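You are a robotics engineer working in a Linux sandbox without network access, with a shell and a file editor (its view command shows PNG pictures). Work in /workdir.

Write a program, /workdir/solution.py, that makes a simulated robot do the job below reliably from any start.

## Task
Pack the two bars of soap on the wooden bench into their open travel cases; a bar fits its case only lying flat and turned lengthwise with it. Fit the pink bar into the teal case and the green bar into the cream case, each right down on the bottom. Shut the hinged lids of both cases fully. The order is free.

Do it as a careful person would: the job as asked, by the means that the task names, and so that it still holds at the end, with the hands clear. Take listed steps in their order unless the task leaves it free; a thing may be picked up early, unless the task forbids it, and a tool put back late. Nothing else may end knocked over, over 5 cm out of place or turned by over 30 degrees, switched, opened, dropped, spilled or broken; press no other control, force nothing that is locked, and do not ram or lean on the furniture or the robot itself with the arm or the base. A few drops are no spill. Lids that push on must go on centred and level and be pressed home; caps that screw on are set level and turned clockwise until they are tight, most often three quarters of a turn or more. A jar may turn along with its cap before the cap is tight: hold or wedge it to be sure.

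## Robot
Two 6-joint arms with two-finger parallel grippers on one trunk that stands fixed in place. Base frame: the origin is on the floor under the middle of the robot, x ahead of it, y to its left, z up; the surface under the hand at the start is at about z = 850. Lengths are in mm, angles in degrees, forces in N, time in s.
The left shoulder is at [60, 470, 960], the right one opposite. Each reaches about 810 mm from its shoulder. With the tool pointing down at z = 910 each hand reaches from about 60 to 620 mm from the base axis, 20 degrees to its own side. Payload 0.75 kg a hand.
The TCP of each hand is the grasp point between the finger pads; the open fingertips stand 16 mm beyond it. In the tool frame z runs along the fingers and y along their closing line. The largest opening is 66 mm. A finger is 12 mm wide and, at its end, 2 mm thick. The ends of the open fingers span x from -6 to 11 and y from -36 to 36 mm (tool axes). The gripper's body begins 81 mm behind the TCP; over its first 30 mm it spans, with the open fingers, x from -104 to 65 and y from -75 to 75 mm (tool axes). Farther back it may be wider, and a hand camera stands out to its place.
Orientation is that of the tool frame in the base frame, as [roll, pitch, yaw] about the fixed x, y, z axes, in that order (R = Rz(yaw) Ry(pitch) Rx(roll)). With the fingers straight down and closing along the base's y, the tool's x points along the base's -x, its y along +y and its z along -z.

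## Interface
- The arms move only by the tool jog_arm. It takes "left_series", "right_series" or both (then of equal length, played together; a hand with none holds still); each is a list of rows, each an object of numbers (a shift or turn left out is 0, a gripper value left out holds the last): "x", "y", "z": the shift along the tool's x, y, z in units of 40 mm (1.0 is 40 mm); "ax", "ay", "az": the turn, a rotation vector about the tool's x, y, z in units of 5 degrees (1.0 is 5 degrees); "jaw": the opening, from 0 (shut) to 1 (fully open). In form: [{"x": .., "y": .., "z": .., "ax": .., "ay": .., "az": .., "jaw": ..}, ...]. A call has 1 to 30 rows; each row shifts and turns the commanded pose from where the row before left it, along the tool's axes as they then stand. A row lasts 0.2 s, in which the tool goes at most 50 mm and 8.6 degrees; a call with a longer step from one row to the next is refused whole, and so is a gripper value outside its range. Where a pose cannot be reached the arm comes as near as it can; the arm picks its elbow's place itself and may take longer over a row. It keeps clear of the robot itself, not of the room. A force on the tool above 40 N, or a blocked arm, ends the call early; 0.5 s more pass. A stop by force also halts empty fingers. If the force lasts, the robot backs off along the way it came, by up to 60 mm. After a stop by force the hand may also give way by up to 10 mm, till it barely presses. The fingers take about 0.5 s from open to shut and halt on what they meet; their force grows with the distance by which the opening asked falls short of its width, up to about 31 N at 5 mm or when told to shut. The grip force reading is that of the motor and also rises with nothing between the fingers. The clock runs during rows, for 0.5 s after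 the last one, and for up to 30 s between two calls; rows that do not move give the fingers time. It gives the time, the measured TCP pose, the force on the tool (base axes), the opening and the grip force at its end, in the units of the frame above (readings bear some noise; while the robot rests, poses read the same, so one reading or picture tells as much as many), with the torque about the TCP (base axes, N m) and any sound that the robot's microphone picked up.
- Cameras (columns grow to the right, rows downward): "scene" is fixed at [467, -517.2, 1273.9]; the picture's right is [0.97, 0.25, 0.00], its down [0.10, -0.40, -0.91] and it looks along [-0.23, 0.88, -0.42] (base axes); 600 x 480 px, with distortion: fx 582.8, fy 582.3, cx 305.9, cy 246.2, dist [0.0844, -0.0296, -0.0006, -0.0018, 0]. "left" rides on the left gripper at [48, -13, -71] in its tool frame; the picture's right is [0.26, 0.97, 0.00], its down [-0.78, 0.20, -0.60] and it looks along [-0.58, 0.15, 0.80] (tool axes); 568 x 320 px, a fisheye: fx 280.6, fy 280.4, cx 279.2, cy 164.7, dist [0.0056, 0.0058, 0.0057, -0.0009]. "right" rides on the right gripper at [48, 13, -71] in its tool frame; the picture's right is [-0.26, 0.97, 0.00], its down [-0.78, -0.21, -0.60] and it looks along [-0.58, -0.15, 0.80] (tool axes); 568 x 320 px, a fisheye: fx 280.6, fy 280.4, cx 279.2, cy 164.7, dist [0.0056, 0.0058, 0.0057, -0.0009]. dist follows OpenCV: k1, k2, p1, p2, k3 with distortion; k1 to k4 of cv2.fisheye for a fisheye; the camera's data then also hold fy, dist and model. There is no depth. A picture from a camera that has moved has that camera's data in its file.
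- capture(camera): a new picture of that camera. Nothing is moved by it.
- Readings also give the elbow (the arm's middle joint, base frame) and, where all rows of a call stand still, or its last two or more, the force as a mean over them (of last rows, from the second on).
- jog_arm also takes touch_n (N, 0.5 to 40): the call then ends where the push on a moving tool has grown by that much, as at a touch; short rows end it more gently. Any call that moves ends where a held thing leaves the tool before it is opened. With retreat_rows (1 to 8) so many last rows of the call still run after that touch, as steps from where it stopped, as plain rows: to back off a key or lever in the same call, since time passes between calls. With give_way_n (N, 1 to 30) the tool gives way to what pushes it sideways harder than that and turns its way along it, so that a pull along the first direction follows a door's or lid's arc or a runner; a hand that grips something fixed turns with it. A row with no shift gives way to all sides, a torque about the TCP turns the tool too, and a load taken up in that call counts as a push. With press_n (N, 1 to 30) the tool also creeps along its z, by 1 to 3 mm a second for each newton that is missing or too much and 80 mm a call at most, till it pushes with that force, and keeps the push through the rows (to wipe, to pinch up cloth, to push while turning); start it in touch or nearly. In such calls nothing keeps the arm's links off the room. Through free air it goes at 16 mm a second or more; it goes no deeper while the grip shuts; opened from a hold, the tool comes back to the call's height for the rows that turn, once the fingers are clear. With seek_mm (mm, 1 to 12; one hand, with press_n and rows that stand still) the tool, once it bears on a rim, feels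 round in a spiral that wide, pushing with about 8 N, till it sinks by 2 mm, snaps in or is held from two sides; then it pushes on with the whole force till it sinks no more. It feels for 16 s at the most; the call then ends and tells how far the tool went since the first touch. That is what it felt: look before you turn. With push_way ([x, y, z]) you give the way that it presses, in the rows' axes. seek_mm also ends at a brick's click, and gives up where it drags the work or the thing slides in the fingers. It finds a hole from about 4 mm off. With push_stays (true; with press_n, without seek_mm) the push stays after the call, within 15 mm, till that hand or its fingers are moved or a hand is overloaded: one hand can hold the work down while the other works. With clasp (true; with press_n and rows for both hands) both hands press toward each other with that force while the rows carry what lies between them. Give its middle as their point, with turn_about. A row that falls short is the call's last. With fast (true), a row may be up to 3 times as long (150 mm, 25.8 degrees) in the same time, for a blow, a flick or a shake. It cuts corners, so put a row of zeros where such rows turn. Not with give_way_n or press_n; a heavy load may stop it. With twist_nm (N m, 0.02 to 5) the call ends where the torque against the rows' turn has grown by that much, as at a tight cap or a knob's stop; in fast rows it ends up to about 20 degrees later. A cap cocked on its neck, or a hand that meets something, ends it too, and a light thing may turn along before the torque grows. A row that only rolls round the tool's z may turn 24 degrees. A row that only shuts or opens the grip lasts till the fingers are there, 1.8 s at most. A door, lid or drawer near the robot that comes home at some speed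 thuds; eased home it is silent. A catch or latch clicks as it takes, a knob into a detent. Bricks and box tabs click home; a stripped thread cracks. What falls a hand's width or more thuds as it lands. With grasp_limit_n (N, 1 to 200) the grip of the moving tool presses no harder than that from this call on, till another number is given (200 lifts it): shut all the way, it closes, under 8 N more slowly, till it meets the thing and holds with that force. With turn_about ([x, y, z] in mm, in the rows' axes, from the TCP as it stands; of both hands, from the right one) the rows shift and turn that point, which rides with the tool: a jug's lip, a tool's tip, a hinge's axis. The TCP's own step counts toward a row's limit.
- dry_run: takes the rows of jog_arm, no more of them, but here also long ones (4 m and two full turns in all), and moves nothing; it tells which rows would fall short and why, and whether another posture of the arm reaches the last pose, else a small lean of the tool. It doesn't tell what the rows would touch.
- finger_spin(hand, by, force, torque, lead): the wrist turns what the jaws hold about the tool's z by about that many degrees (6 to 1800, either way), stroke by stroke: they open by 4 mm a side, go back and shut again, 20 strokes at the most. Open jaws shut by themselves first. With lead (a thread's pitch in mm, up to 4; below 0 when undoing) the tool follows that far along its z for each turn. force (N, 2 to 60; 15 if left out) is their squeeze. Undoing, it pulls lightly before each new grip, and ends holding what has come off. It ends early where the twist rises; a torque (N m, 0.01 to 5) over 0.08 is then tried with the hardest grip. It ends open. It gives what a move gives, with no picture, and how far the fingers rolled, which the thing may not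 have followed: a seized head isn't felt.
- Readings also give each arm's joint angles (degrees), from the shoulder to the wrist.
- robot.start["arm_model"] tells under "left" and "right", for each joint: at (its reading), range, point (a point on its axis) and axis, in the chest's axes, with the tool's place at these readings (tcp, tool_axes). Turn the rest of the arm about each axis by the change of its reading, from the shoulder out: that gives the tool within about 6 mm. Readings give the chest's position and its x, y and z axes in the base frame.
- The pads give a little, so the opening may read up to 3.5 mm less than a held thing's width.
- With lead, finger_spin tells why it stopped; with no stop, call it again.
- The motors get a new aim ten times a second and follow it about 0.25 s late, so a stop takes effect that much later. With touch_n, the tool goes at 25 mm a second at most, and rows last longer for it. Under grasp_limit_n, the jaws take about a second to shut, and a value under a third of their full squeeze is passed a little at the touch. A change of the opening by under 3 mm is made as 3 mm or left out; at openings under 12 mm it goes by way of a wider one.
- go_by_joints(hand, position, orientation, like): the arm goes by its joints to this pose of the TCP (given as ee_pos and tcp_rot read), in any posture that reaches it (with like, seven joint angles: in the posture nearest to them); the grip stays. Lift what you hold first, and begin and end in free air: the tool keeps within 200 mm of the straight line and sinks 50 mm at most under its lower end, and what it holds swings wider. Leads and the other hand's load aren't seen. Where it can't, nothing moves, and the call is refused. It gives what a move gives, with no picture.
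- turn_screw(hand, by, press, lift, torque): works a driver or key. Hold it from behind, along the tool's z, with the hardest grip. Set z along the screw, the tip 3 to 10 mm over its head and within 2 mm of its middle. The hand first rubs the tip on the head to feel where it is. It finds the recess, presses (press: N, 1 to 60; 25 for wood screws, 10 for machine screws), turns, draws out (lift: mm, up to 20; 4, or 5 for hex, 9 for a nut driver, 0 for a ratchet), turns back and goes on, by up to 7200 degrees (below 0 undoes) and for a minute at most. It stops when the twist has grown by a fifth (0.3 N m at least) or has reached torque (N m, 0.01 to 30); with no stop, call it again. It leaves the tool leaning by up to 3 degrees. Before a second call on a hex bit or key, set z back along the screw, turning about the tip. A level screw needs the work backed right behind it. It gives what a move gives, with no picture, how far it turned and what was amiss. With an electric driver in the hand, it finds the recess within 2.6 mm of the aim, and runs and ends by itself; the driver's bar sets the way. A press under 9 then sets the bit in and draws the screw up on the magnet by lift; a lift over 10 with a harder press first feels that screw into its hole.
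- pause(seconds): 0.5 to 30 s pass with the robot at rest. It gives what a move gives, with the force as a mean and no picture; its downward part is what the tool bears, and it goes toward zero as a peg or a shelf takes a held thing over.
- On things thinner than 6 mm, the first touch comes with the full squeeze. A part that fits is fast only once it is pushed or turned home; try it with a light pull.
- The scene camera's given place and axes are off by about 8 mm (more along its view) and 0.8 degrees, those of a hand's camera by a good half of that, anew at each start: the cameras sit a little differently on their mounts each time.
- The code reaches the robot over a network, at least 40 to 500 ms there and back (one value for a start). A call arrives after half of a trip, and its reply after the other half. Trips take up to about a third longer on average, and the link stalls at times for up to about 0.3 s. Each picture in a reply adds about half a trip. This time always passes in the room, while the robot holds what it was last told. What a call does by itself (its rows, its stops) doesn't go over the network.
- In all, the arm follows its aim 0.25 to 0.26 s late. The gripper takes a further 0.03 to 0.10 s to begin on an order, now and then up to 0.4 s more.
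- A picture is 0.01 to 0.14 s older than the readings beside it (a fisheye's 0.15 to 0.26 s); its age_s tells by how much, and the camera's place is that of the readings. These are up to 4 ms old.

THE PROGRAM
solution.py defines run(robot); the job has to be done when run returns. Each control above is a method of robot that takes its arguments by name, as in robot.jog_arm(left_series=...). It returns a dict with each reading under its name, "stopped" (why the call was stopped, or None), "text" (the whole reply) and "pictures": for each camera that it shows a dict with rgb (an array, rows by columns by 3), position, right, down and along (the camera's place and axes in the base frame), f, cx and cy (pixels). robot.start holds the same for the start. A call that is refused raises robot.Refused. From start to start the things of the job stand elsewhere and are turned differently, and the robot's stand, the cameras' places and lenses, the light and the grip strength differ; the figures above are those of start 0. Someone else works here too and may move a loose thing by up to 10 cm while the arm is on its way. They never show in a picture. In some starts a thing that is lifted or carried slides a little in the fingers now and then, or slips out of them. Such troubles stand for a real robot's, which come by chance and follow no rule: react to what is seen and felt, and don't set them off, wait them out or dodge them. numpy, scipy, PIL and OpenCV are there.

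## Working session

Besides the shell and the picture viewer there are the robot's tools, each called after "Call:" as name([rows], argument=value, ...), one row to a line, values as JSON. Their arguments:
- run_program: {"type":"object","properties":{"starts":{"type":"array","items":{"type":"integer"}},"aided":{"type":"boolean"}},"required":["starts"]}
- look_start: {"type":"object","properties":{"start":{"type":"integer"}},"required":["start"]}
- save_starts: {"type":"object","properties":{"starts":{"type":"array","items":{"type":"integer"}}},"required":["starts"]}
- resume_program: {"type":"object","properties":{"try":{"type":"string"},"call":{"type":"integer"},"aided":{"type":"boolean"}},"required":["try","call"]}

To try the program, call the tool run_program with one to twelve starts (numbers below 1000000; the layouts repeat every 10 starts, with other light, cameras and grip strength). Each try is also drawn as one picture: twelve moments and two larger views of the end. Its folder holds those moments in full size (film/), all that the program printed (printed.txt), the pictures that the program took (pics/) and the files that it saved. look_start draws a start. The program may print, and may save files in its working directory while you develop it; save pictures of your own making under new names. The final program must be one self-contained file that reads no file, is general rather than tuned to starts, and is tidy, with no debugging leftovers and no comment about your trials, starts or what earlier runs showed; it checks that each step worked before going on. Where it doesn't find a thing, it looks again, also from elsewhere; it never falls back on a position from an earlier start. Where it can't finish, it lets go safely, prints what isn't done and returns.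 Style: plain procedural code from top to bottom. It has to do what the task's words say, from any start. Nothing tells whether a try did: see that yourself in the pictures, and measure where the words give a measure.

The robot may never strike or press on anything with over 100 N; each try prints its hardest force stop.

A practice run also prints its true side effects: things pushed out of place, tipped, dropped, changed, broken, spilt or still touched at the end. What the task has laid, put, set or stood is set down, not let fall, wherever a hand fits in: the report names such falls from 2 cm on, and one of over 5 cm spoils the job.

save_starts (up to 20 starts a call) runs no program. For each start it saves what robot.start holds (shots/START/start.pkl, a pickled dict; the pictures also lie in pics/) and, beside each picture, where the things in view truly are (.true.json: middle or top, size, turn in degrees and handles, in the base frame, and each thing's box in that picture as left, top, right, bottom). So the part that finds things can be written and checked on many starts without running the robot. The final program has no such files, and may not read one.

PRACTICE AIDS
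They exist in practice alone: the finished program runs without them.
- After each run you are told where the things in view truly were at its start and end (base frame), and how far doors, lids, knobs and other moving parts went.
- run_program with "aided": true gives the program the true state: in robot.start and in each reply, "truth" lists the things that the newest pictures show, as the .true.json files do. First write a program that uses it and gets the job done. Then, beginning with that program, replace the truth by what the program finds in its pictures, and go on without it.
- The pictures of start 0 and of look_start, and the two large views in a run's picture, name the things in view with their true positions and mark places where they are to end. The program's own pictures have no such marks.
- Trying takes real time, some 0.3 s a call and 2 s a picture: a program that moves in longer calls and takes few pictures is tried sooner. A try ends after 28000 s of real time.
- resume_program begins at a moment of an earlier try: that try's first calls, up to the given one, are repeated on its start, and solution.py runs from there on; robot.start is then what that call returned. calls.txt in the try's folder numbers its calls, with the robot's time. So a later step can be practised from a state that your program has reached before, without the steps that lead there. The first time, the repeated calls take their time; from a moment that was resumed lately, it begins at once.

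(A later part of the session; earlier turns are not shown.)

View /workdir/pics/scenes0.png

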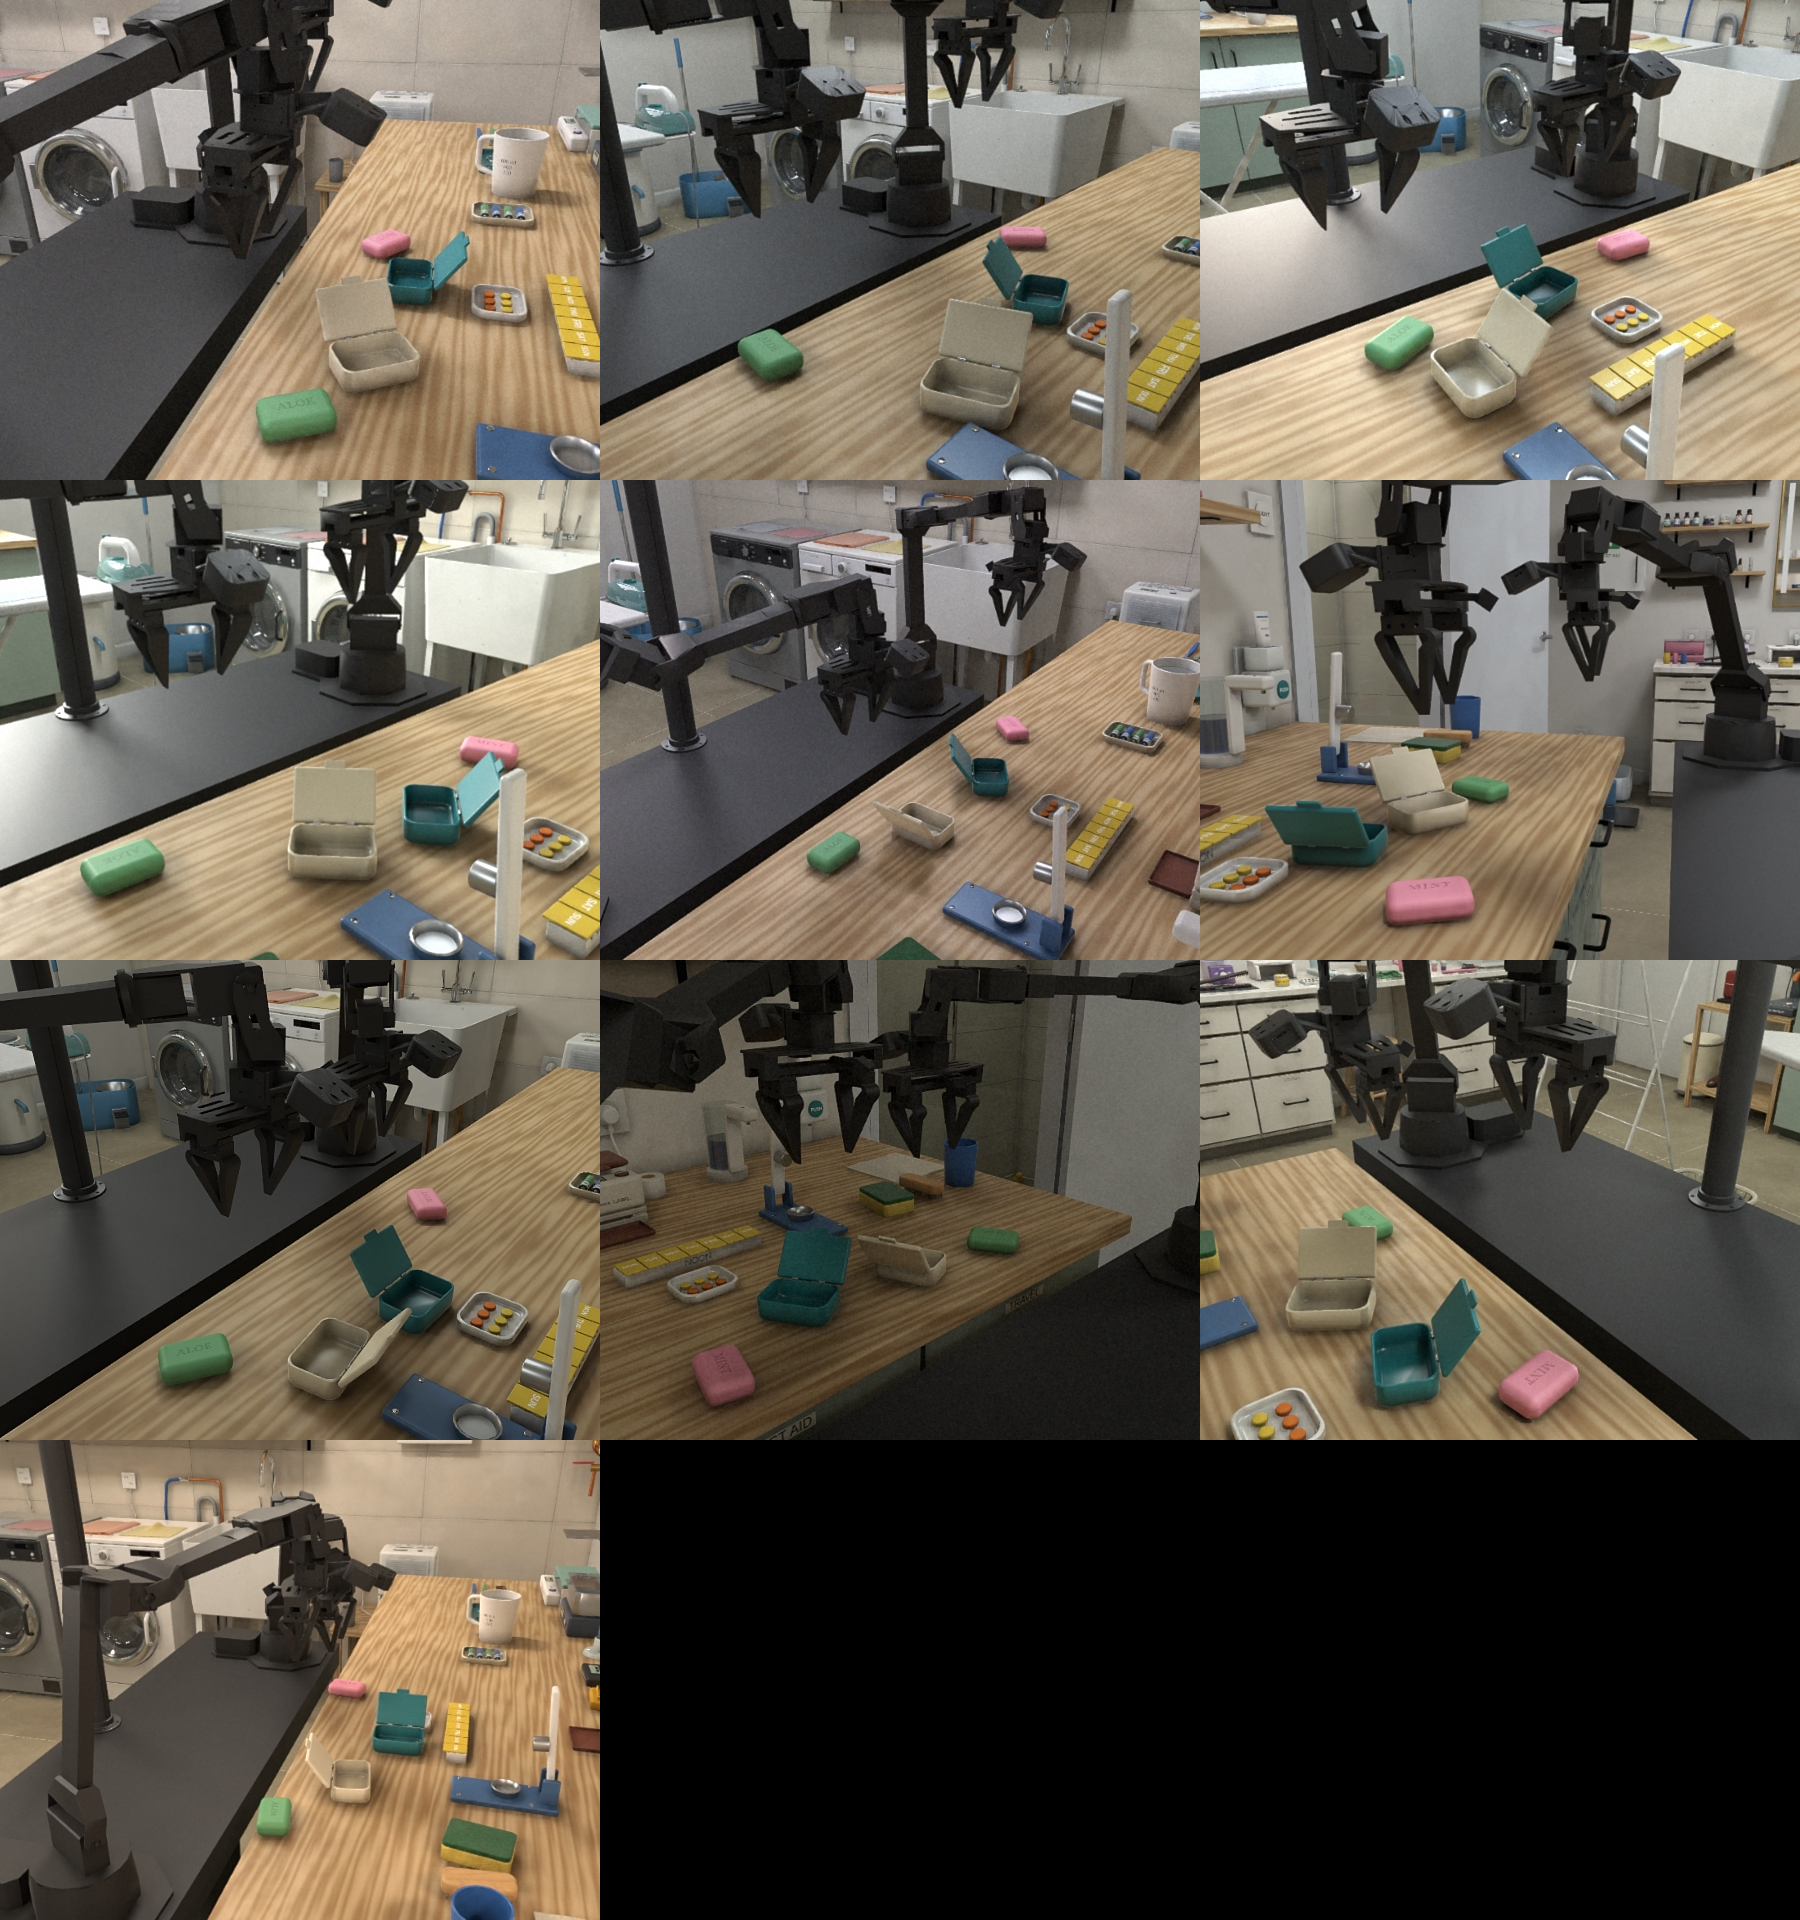

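```bash
cd /workdir; python3 -c "
from PIL import Image
for k in range(2):
  W=Image.new('RGB',(568*4,320*5))
  for i in range(10):
    W.paste(Image.open(f'shots/{i+10*k}/pics/000_left.png'),((i%2)*2*568,(i//2)*320))
    W.paste(Image.open(f'shots/{i+10*k}/pics/000_right.png'),((i%2)*2*568+568,(i//2)*320))
  W.save(f'pics/hands{k}.png')
im=Image.open('shots/3/pics/000_scene.png').crop((270,250,530,420)).resize((1300,850),Image.LANCZOS); im.save('pics/z.png')
"; python3 -c "import cv2,scipy,numpy;print(cv2.__version__,scipy.__version__,numpy.__version__)"; python3 -c "import matplotlib" ; python3 -c "import mujoco"; which gcc
```

```text
4.12.0 1.16.1 2.3.5Traceback (most recent call last):
  File "<string>", line 1, in <module>
    import matplotlib
ModuleNotFoundError: No module named 'matplotlib'
which: no gcc in (/usr/local/sbin:/usr/local/bin:/usr/sbin:/usr/bin:/sbin:/bin)
```

View /workdir/pics/hands0.png

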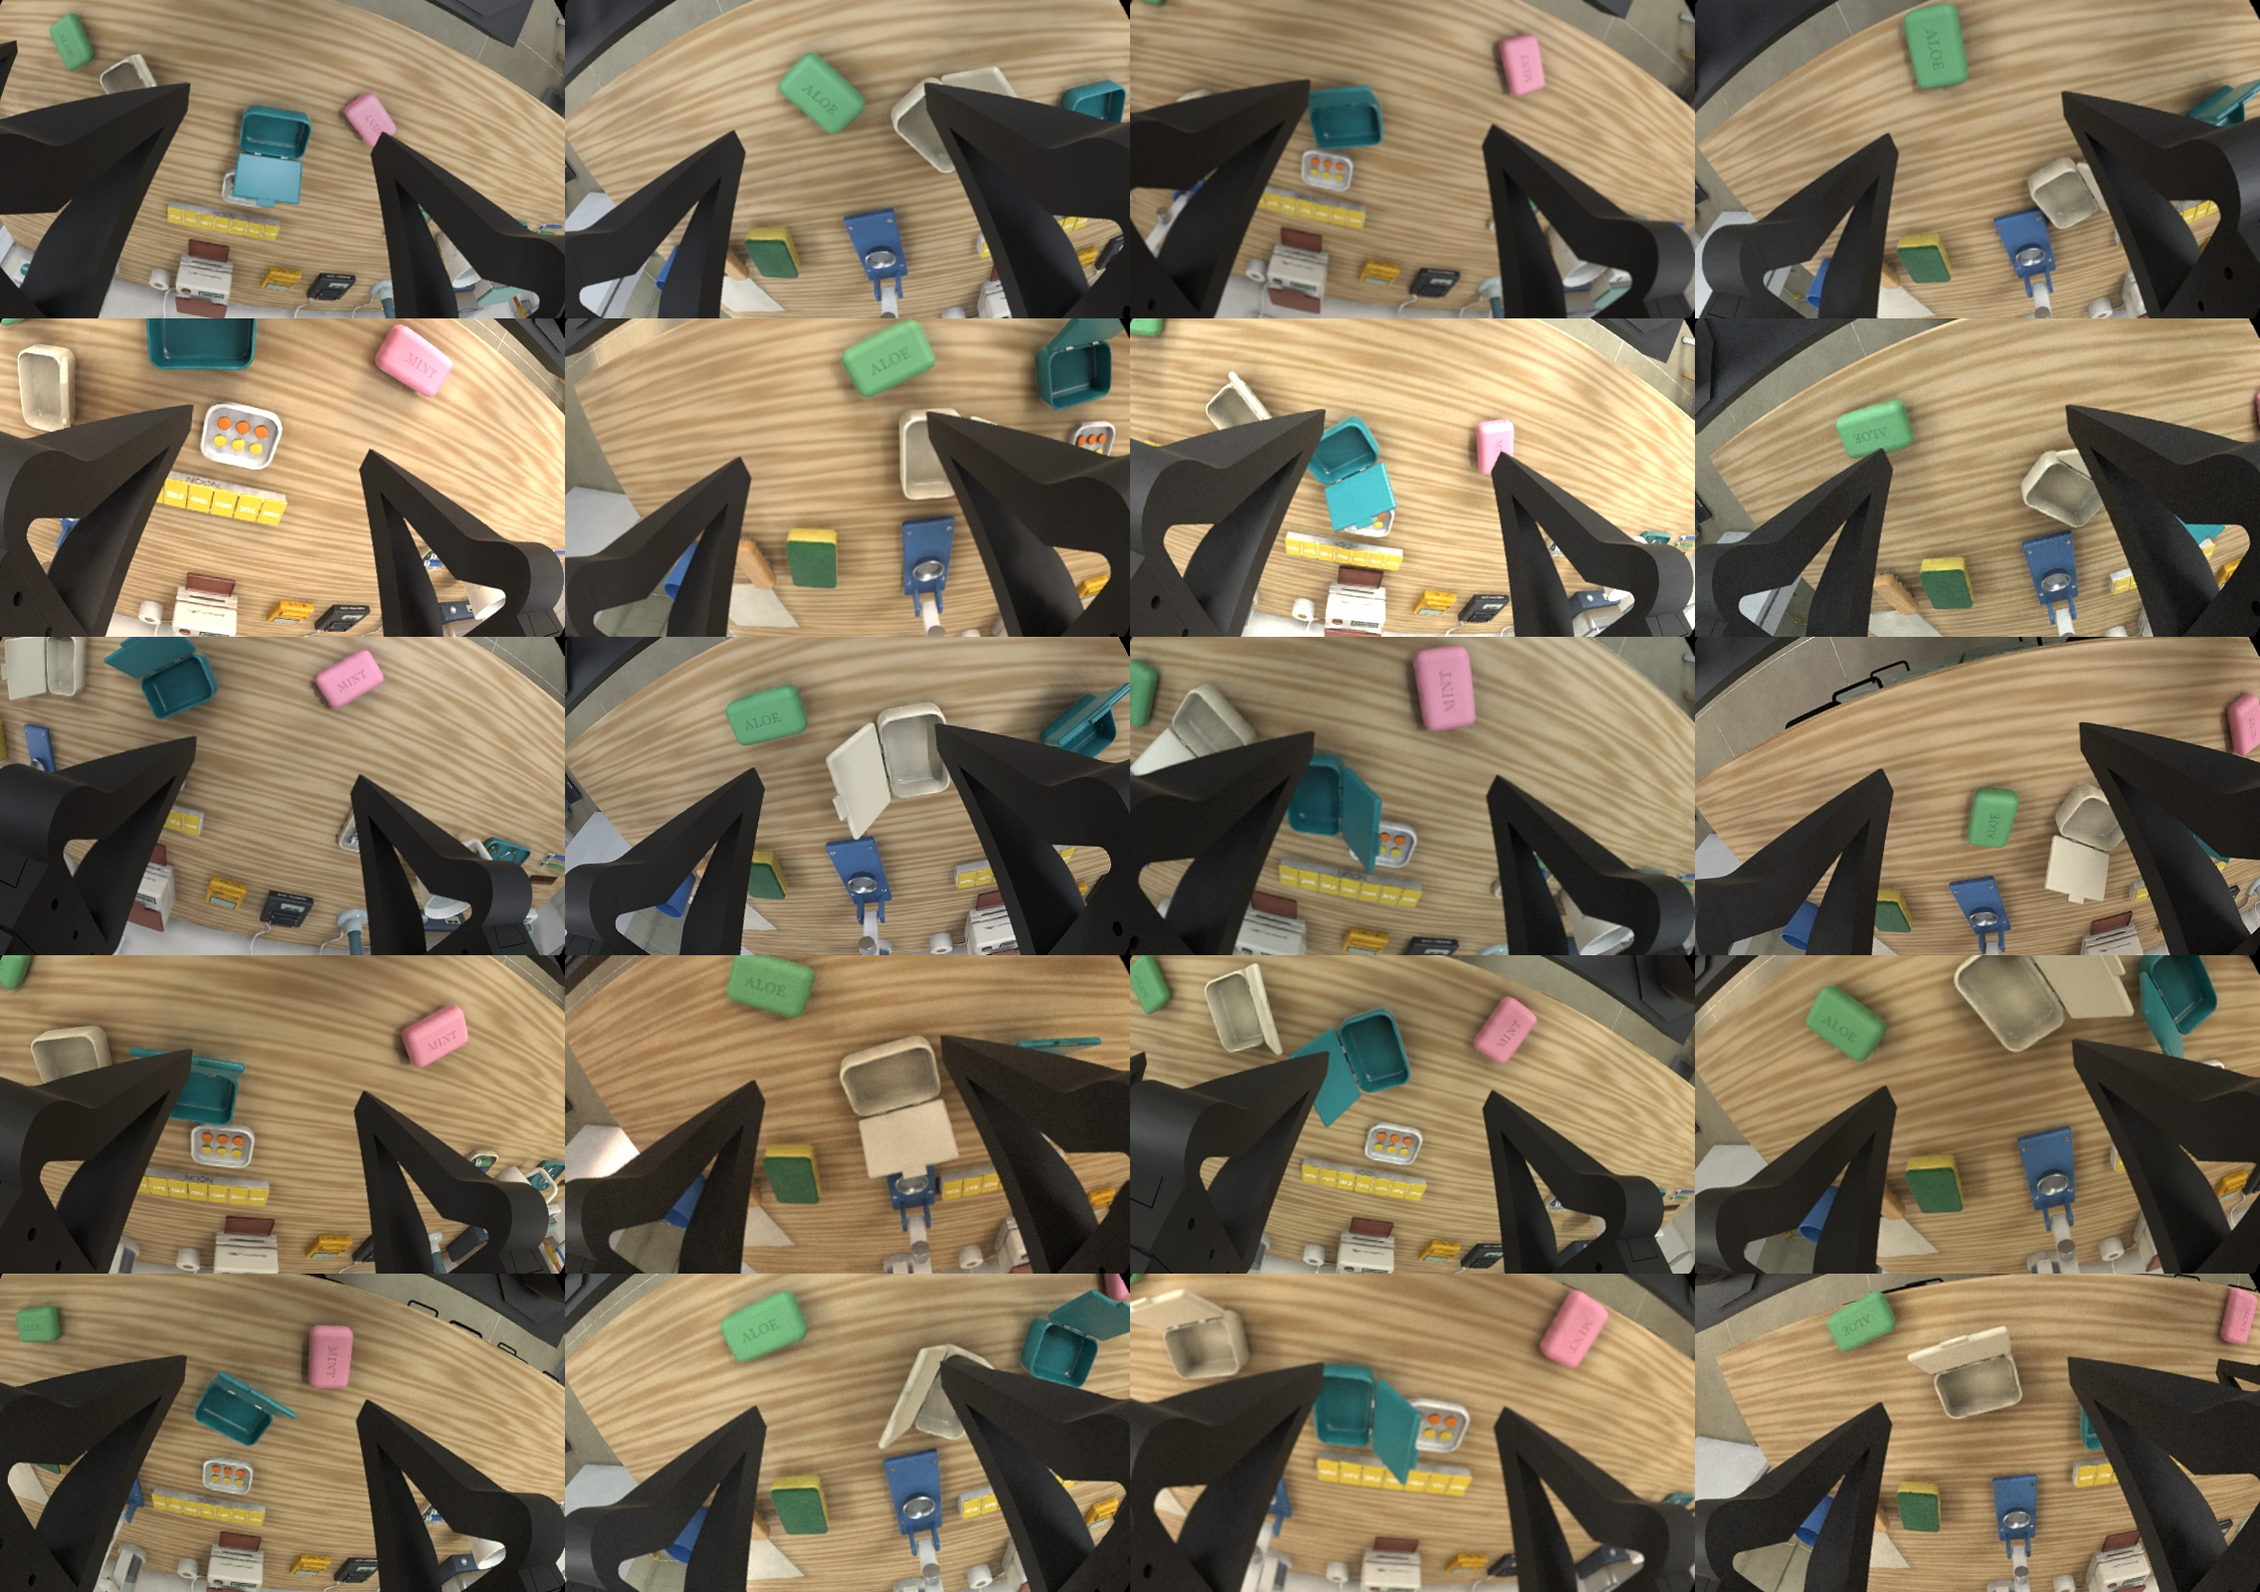

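View /workdir/pics/z.png

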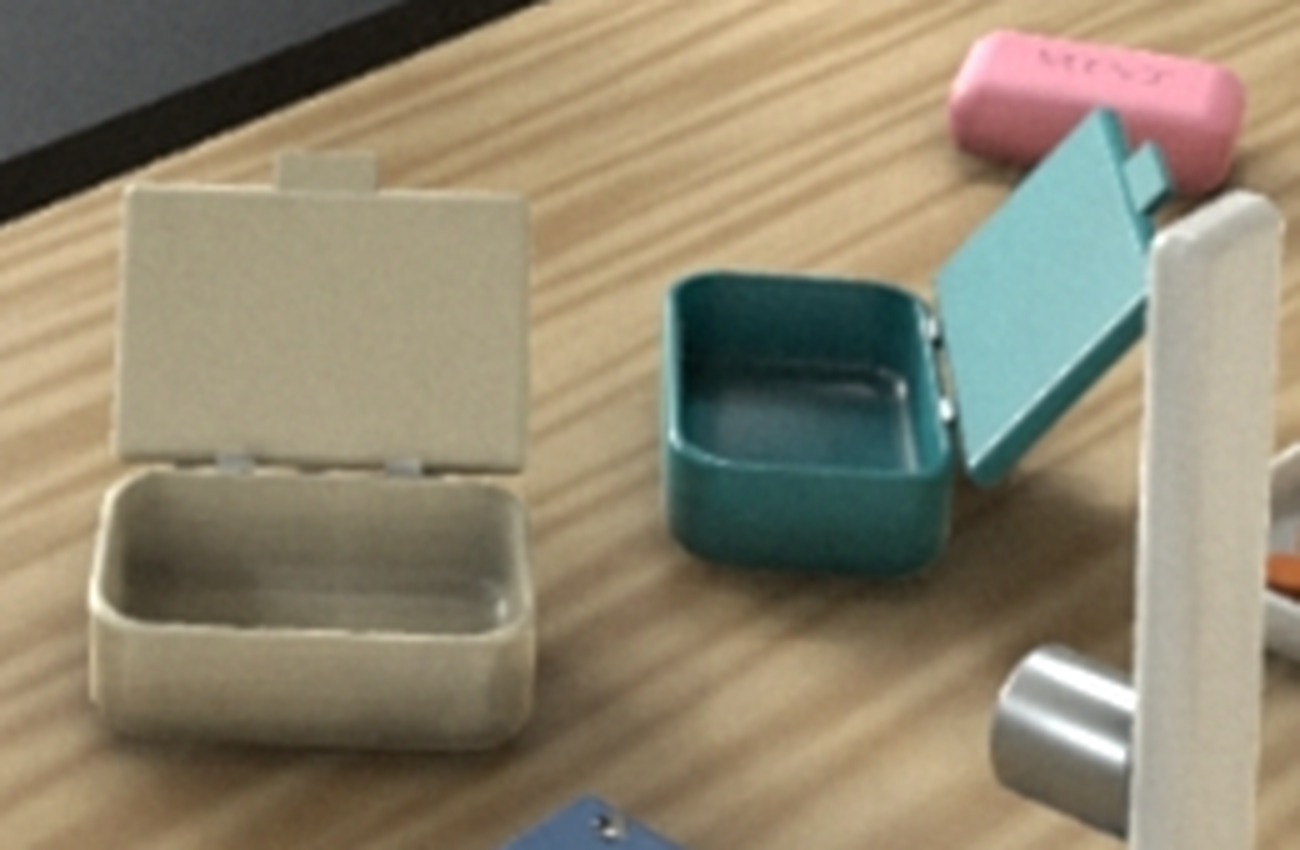

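```bash
cd /workdir; cat > solution.py <<'E'
import numpy as np, pickle, time
from scipy.spatial.transform import Rotation as Rot
def run(robot):
    log=[]
    def rec(tag,r):
        log.append((tag,r))
        print('---',tag, list(r.get('pictures',{}).keys()), r['stopped'])
        print(r['text'])
    print([a for a in dir(robot) if not a.startswith('_')])
    print(robot.start.keys())
    print(robot.start.get('truth'))
    rec('zero',robot.jog_arm(right_series=[{}]))
    rec('zero',robot.jog_arm(right_series=[{}]))
    rec('down40',robot.jog_arm(right_series=[{'z':1}]))
    rec('zero',robot.jog_arm(right_series=[{}]))
    rec('pause',robot.pause(seconds=1))
    for i in range(4):
        rec('y+1',robot.jog_arm(right_series=[{'y':1/40}]))
    rec('cap',robot.capture(camera='right'))
    rec('dry',robot.dry_run(right_series=[{'x':-10}]))
    rec('shut',robot.jog_arm(right_series=[{'jaw':0}]))
    rec('cap',robot.capture(camera='right'))
    rec('joints',robot.go_by_joints(hand='right',position=[330,-60,980],orientation=[180,0,180]))
    rec('zero',robot.jog_arm(right_series=[{'jaw':0.5}]))
    rec('cap',robot.capture(camera='scene'))
    pickle.dump(log,open('log.pkl','wb'))
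E
```

```text
(no output)
```

Call:
run_program(starts=[0], aided=true)

```text
start 0: the program ran to its end; ended at 12 s after 16 calls; force stops 0; side effects: none; picture: runs/002_start0/film.png
truly, at the start (base frame, mm): soap bar middle [371.0, 390.0, 863.0], turned -125.0 degrees; soap case top [422.0, 261.0, 854.0], turned -87.0 degrees; soap case lid middle [476.0, 264.0, 905.0], turned to 125.3 degrees (shut 0.0, open 130.0); soap bar middle [338.0, -53.0, 863.0], turned 29.0 degrees; soap case top [401.0, 53.0, 854.0], turned 32.0 degrees; soap case lid middle [372.0, 98.0, 905.0], turned to 125.3 degrees (shut 0.0, open 130.0); soap case middle [401.0, 53.0, 865.0], turned 32.0 degrees; soap case middle [422.0, 261.0, 865.0], turned -87.0 degrees; crusher lever middle [655.0, -50.0, 968.0], turned to 85.0 degrees (shut 0.0, open 85.0); sponge middle [560.0, -210.0, 866.0]; vitamin tablet middle [534.0, 222.0, 857.0], turned -90.0 degrees; vitamin tablet middle [534.0, 242.0, 857.0], turned -90.0 degrees; vitamin tablet middle [534.0, 262.0, 857.0], turned -90.0 degrees; tablet dish middle [545.0, 242.0, 857.0], turned -90.0 degrees; vitamin tablet middle [556.0, 222.0, 857.0], turned -90.0 degrees; vitamin tablet middle [556.0, 242.0, 857.0], turned -90.0 degrees
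truly, at the end (base frame, mm): soap bar middle [371.0, 390.0, 863.0], turned -125.0 degrees; soap case top [422.0, 261.0, 854.0], turned -87.0 degrees; soap case lid middle [476.0, 264.0, 905.0], turned to 125.3 degrees (shut 0.0, open 130.0); soap bar middle [338.0, -53.0, 863.0], turned 29.0 degrees; soap case top [401.0, 53.0, 854.0], turned 32.0 degrees; soap case lid middle [372.0, 98.0, 905.0], turned to 125.3 degrees (shut 0.0, open 130.0); soap case middle [401.0, 53.0, 865.0], turned 32.0 degrees; sponge middle [560.0, -210.0, 866.0]; soap case middle [422.0, 261.0, 865.0], turned -87.0 degrees; crusher lever middle [655.0, -50.0, 968.0], turned to 85.0 degrees (shut 0.0, open 85.0); nail brush middle [560.0, -300.0, 867.0], turned 5.0 degrees; yellow sunday lid middle [633.0, 122.0, 872.0], turned to -0.0 degrees (shut 0.0, open 115.0); vitamin tablet middle [534.0, 222.0, 857.0], turned -90.0 degrees; vitamin tablet middle [556.0, 222.0, 857.0], turned -90.0 degrees; vitamin tablet middle [534.0, 242.0, 857.0], turned -90.0 degrees; yellow saturday lid middle [633.0, 152.0, 872.0], turned to -0.0 degrees (shut 0.0, open 115.0)
truly, parts that move: soap case lid turns from 0 (shut) to 130 (open) degrees: 125.3 at the start, 125.3 to 125.3 on the way, 125.3 at the end; soap case lid turns from 0 (shut) to 130 (open) degrees: 125.3 at the start, 125.3 to 125.3 on the way, 125.3 at the end; crusher lever turns from 0 (shut) to 85 (open) degrees: 85 at the start, 85 to 85 on the way, 85 at the end; yellow sunday lid turns from 0 (shut) to 115 (open) degrees: -0 at the start, -0 to -0 on the way, -0 at the end; yellow saturday lid turns from 0 (shut) to 115 (open) degrees: -0 at the start, -0 to -0 on the way, -0 at the end
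 1: the arm is stretched; short by 330.0 mm and 0.0 degrees; no clear posture reaches the last pose from here)
--- shut [] None
clock: 9.4
left_ee_pos: [271.5, 228.1, 1137.7]
left_tcp_rot: [179.6, -0.3, 179.9]
left_force: [1.4, -1.6, 1.8]
left_mean force: [0.83, -1.05, 1.59]
left_moment: [0.15, 0.12, -0.03]
left_finger_gap: 66.0
left_finger_force: 0.0
left_joint angles: [48.8, -5.2, 0.0, 81.0, 0.0, 104.7, 48.7]
left_elbow: [80.9, 446.0, 1264.0]
right_ee_pos: [290.0, -8.1, 1002.5]
right_tcp_rot: [-178.8, -0.6, -179.9]
right_force: [5.4, 9.3, 2.5]
right_mean force: [0.62, -0.14, -2.3]
right_moment: [-0.12, 0.2, 0.04]
right_finger_gap: 0.0
right_finger_force: 23.5
right_joint angles: [63.5, 35.4, 0.0, 48.4, 0.0, 97.5, 63.3]
right_elbow: [159.0, -270.9, 1170.0]
right joints allow a turn about the tool's z of: [110.0, -230.0]
chest position: [0.2, -0.1, 959.9]
chest axes: [[1.0, 0.0, 0.0], [0.0, 1.0, 0.0], [0.0, 0.0, 1.0]]
--- cap ['right'] None
taken
--- joints [] None
clock: 10.7
left_ee_pos: [271.6, 228.0, 1137.7]
left_tcp_rot: [179.6, -0.3, 179.9]
left_force: [0.5, -1.7, 1.3]
left_moment: [0.15, 0.16, 0.03]
left_finger_gap: 66.0
left_finger_force: 0.0
left_joint angles: [48.8, -5.2, 0.0, 81.0, 0.0, 104.7, 48.7]
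left_elbow: [80.9, 446.0, 1264.0]
right_ee_pos: [328.5, -58.7, 957.4]
right_tcp_rot: [-177.8, -1.4, 179.9]
right_force: [12.1, 19.6, 2.3]
right_moment: [-0.22, 0.2, -0.06]
right_finger_gap: 0.0
right_finger_force: 25.0
right_joint angles: [56.9, 30.1, 0.0, 66.1, 0.0, 86.4, 56.9]
right_elbow: [170.0, -301.1, 1189.8]
chest position: [0.2, -0.1, 959.9]
chest axes: [[1.0, 0.0, 0.0], [0.0, 1.0, 0.0], [0.0, 0.0, 1.0]]
--- zero [] None
clock: 11.7
left_ee_pos: [271.6, 228.1, 1137.7]
left_tcp_rot: [179.6, -0.3, 179.9]
left_force: [0.8, -0.9, 1.8]
left_mean force: [0.62, -0.84, 1.38]
left_moment: [0.17, 0.12, 0.02]
left_finger_gap: 66.0
left_finger_force: 0.1
left_joint angles: [48.8, -5.2, 0.0, 81.0, 0.0, 104.6, 48.7]
left_elbow: [80.9, 446.0, 1264.0]
right_ee_pos: [328.9, -59.4, 957.3]
right_tcp_rot: [-177.8, -1.4, 179.9]
right_force: [13.0, 19.8, 2.1]
right_mean force: [12.49, 20.48, 2.61]
right_moment: [-0.35, 0.11, -0.03]
right_finger_gap: 33.0
right_finger_force: 0.0
right_joint angles: [56.8, 30.0, 0.0, 66.4, 0.0, 86.2, 56.8]
right_elbow: [170.0, -301.1, 1189.8]
right joints allow a turn about the tool's z of: [110.0, -230.0]
chest position: [0.2, -0.1, 959.9]
chest axes: [[1.0, 0.0, 0.0], [0.0, 1.0, 0.0], [0.0, 0.0, 1.0]]
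--- cap ['scene'] None
taken
```

```bash
cd /workdir; ls -R runs/002_start0 | head -60; cat runs/002_start0/calls.txt; grep -v -E '^(left_|chest)' runs/002_start0/printed.txt | cut -c1-400
```

```text
runs/002_start0:
calls.txt
film
film.png
log.pkl
pics
printed.txt
solution.py

runs/002_start0/film:
00_0s.png
01_0s.png
02_6s.png
03_6s.png
04_6s.png
05_11s.png
06_11s.png
07_12s.png
08_12s.png
09_12s.png
10_12s.png
11_12s.png

runs/002_start0/pics:
000_left.json
000_left.png
000_right.json
000_right.png
000_scene.json
000_scene.png
011_right.json
011_right.png
014_right.json
014_right.png
018_scene.json
018_scene.png
1 0.8 s jog_arm
2 1.6 s jog_arm
3 2.4 s jog_arm
4 3.2 s jog_arm
5 4.8 s pause
6 5.6 s jog_arm
7 6.4 s jog_arm
8 7.2 s jog_arm
9 8.0 s jog_arm
10 8.1 s capture
11 8.2 s dry_run
12 9.4 s jog_arm
13 9.5 s capture
14 10.7 s go_by_joints
15 11.7 s jog_arm
16 11.8 s capture
['Refused', 'start']
dict_keys(['stopped', 'text', 'clock', 'left_ee_pos', 'left_tcp_rot', 'left_force', 'left_moment', 'left_finger_gap', 'left_finger_force', 'left_joint angles', 'left_elbow', 'right_ee_pos', 'right_tcp_rot', 'right_force', 'right_moment', 'right_finger_gap', 'right_finger_force', 'right_joint angles', 'right_elbow', 'chest position', 'chest axes', 'truth', 'pictures', 'arm_model'])
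[{'name': 'soap bar', 'centre': [371.0, 390.0, 863.0], 'size': [78.0, 50.0, 26.0], 'yaw': -125.0, 'tilt': 0, 'foot_top_z': [850.0, 876.0]}, {'name': 'soap case', 'top': [422.0, 261.0, 854.0], 'size': [88.0, 58.0], 'yaw': -87.0}, {'name': 'soap case lid', 'centre': [476.0, 264.0, 905.0], 'handles': [[496.0, 265.0, 936.0]], 'moves': 'turns', 'axis': [-0.06, 1.0, 0.0], 'pivot': [454.0, 263.0, 881.0],
--- zero [] None
clock: 0.8
right_ee_pos: [289.9, -11.1, 1047.4]
right_tcp_rot: [-179.3, -0.4, -179.9]
right_force: [3.2, 7.4, 3.6]
right_mean force: [3.03, 5.92, 3.58]
right_moment: [-0.02, 0.07, 0.04]
right_finger_gap: 66.0
right_finger_force: 0.1
right_joint angles: [63.4, 36.9, 0.0, 37.0, 0.1, 106.9, 63.3]
right_elbow: [161.8, -266.1, 1164.0]
right joints allow a turn about the tool's z of: [110.0, -230.0]
--- zero [] None
clock: 1.6
right_ee_pos: [289.9, -11.1, 1047.3]
right_tcp_rot: [-179.3, -0.4, -179.9]
right_force: [2.7, 6.4, 3.0]
right_mean force: [3.69, 6.75, 3.76]
right_moment: [-0.03, 0.09, 0.04]
right_finger_gap: 66.0
right_finger_force: 0.1
right_joint angles: [63.4, 36.9, 0.0, 37.0, 0.1, 106.9, 63.3]
right_elbow: [161.8, -266.1, 1164.0]
right joints allow a turn about the tool's z of: [110.0, -230.0]
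--- down40 [] None
clock: 2.4
right_ee_pos: [289.9, -10.5, 994.8]
right_tcp_rot: [-177.8, -1.1, -179.9]
right_force: [12.9, 25.4, 5.4]
right_moment: [-0.1, 0.16, 0.0]
right_finger_gap: 66.0
right_finger_force: 0.1
right_joint angles: [63.4, 35.7, 0.0, 49.4, 0.0, 97.4, 63.3]
right_elbow: [159.8, -270.0, 1169.1]
right joints allow a turn about the tool's z of: [110.0, -230.0]
--- zero [] None
clock: 3.2
right_ee_pos: [289.9, -10.7, 994.5]
right_tcp_rot: [-177.9, -1.0, -179.9]
right_force: [12.2, 25.5, 6.1]
right_mean force: [13.39, 25.95, 5.95]
right_moment: [-0.27, 0.19, 0.04]
right_finger_gap: 66.0
right_finger_force: 0.0
right_joint angles: [63.4, 35.5, 0.0, 49.7, 0.0, 97.0, 63.3]
right_elbow: [159.9, -270.9, 1169.0]
right joints allow a turn about the tool's z of: [110.0, -230.0]
--- pause [] None
clock: 4.8
right_ee_pos: [289.8, -10.8, 994.7]
right_tcp_rot: [-178.0, -1.0, -179.9]
right_force: [11.8, 24.6, 4.4]
right_mean force: [12.4, 24.64, 5.16]
right_moment: [-0.29, 0.18, 0.04]
right_finger_gap: 66.0
right_finger_force: 0.0
right_joint angles: [63.4, 35.5, 0.0, 49.8, 0.0, 97.0, 63.3]
right_elbow: [159.9, -271.1, 1170.0]
--- y+1 [] None
clock: 5.6
right_ee_pos: [289.8, -10.7, 995.1]
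right_tcp_rot: [-178.0, -1.0, -179.9]
right_force: [-1.4, -4.6, -7.5]
right_moment: [0.26, -0.02, 0.05]
right_finger_gap: 66.0
right_finger_force: 0.1
right_joint angles: [63.4, 35.5, 0.0, 49.8, 0.0, 97.0, 63.3]
right_elbow: [159.9, -271.1, 1170.0]
right joints allow a turn about the tool's z of: [110.0, -230.0]
--- y+1 [] None
clock: 6.4
right_ee_pos: [290.3, -9.8, 998.0]
right_tcp_rot: [-178.3, -0.8, -179.9]
right_force: [-2.2, -7.2, -6.9]
right_moment: [0.34, -0.11, 0.06]
right_finger_gap: 66.0
right_finger_force: 0.0
right_joint angles: [63.4, 35.4, 0.0, 49.2, 0.0, 97.2, 63.3]
right_elbow: [159.9, -271.1, 1170.0]
right joints allow a turn about the tool's z of: [110.0, -230.0]
--- y+1 [] None
clock: 7.2
right_ee_pos: [290.5, -9.1, 1001.3]
right_tcp_rot: [-178.6, -0.7, -179.9]
right_force: [-4.9, -10.1, -8.9]
right_moment: [0.33, -0.13, 0.02]
right_finger_gap: 66.0
right_finger_force: 0.1
right_joint angles: [63.4, 35.4, 0.0, 48.7, 0.0, 97.5, 63.3]
right_elbow: [159.9, -271.1, 1170.0]
right joints allow a turn about the tool's z of: [110.0, -230.0]
--- y+1 [] None
clock: 8.0
right_ee_pos: [290.5, -9.0, 1001.6]
right_tcp_rot: [-178.6, -0.7, -179.9]
right_force: [-3.6, -10.8, -7.8]
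right_moment: [0.33, -0.13, 0.05]
right_finger_gap: 66.0
right_finger_force: 0.1
right_joint angles: [63.4, 35.4, 0.0, 48.6, 0.0, 97.5, 63.3]
right_elbow: [159.0, -270.9, 1170.0]
right joints allow a turn about the tool's z of: [110.0, -230.0]
--- cap ['right'] None
taken
--- dry [] None
right hand would fall short: row 1 (row 1: the arm is stretched; short by 330.0 mm and 0.0 degrees; no clear posture reaches the last pose from here)
--- shut [] None
clock: 9.4
right_ee_pos: [290.0, -8.1, 1002.5]
right_tcp_rot: [-178.8, -0.6, -179.9]
right_force: [5.4, 9.3, 2.5]
right_mean force: [0.62, -0.14, -2.3]
right_moment: [-0.12, 0.2, 0.04]
right_finger_gap: 0.0
right_finger_force: 23.5
right_joint angles: [63.5, 35.4, 0.0, 48.4, 0.0, 97.5, 63.3]
right_elbow: [159.0, -270.9, 1170.0]
right joints allow a turn about the tool's z of: [110.0, -230.0]
--- cap ['right'] None
taken
--- joints [] None
clock: 10.7
right_ee_pos: [328.5, -58.7, 957.4]
right_tcp_rot: [-177.8, -1.4, 179.9]
right_force: [12.1, 19.6, 2.3]
right_moment: [-0.22, 0.2, -0.06]
right_finger_gap: 0.0
right_finger_force: 25.0
right_joint angles: [56.9, 30.1, 0.0, 66.1, 0.0, 86.4, 56.9]
right_elbow: [170.0, -301.1, 1189.8]
--- zero [] None
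clock: 11.7
right_ee_pos: [328.9, -59.4, 957.3]
right_tcp_rot: [-177.8, -1.4, 179.9]
right_force: [13.0, 19.8, 2.1]
right_mean force: [12.49, 20.48, 2.61]
right_moment: [-0.35, 0.11, -0.03]
right_finger_gap: 33.0
right_finger_force: 0.0
right_joint angles: [56.8, 30.0, 0.0, 66.4, 0.0, 86.2, 56.8]
right_elbow: [170.0, -301.1, 1189.8]
right joints allow a turn about the tool's z of: [110.0, -230.0]
--- cap ['scene'] None
taken
```

View /workdir/runs/002_start0/film.png

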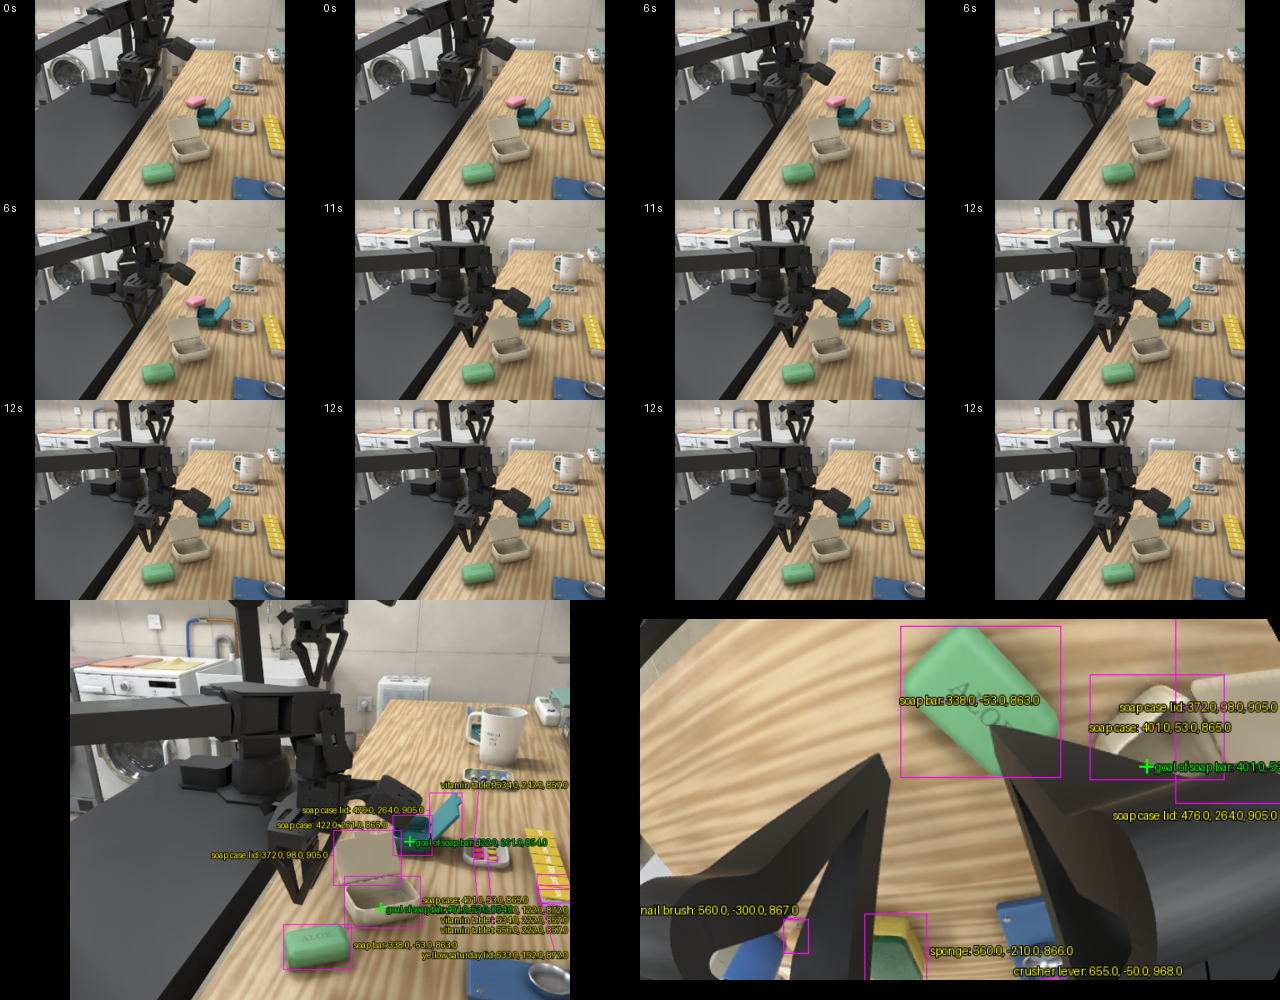

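```bash
cd /workdir; cat > solution.py <<'E'
import numpy as np, pickle, time
from scipy.spatial.transform import Rotation as Rot
def run(robot):
    log=[]
    h='right'
    cmd=np.array(robot.start[h+'_ee_pos'],float)
    R=Rot.from_euler('xyz',[180,0,180],degrees=True).as_matrix()
    def show(tag,r):
        p=np.array(r[h+'_ee_pos']); Rm=Rot.from_euler('xyz',r[h+'_tcp_rot'],degrees=True).as_matrix()
        print('%-22s t%6.1f'%(tag,r['clock']),'err',np.round(p-cmd,1),'rot',np.round(Rot.from_matrix(Rm@R.T).as_rotvec(degrees=True),1),'F',r[h+'_force'],r[h+'_joint angles'],r['stopped'])
        log.append((tag,cmd.copy(),r))
    def mv(d,n,tail=0,**kw):
        nonlocal cmd
        d=np.array(d,float); cmd=cmd+d
        t=R.T@d/n/40
        r=robot.jog_arm(right_series=[dict(x=t[0],y=t[1],z=t[2])]*n+[{}]*tail,**kw)
        show(f'{d.astype(int).tolist()}/{n}',r)
    cmd=np.array([350.,-150,1000])
    show('joints',robot.go_by_joints(hand=h,position=cmd.tolist(),orientation=[180,0,180]))
    for i in range(3): mv([0,0,0],1)
    for n in (15,5,2):
        for ax in (2,0,1):
            for s in (1,-1,-1,1):
                d=np.zeros(3); d[ax]=30*s
                mv(d,n)
        print()
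    for ax in (2,0,1):
        for s in [1]*6+[-1]*12+[1]*6:
            d=np.zeros(3); d[ax]=2*s
            mv(d,1)
        print()
    for i in range(3): mv([0,0,0],5)
    pickle.dump(log,open('log.pkl','wb'))
E
```

```text
(no output)
```

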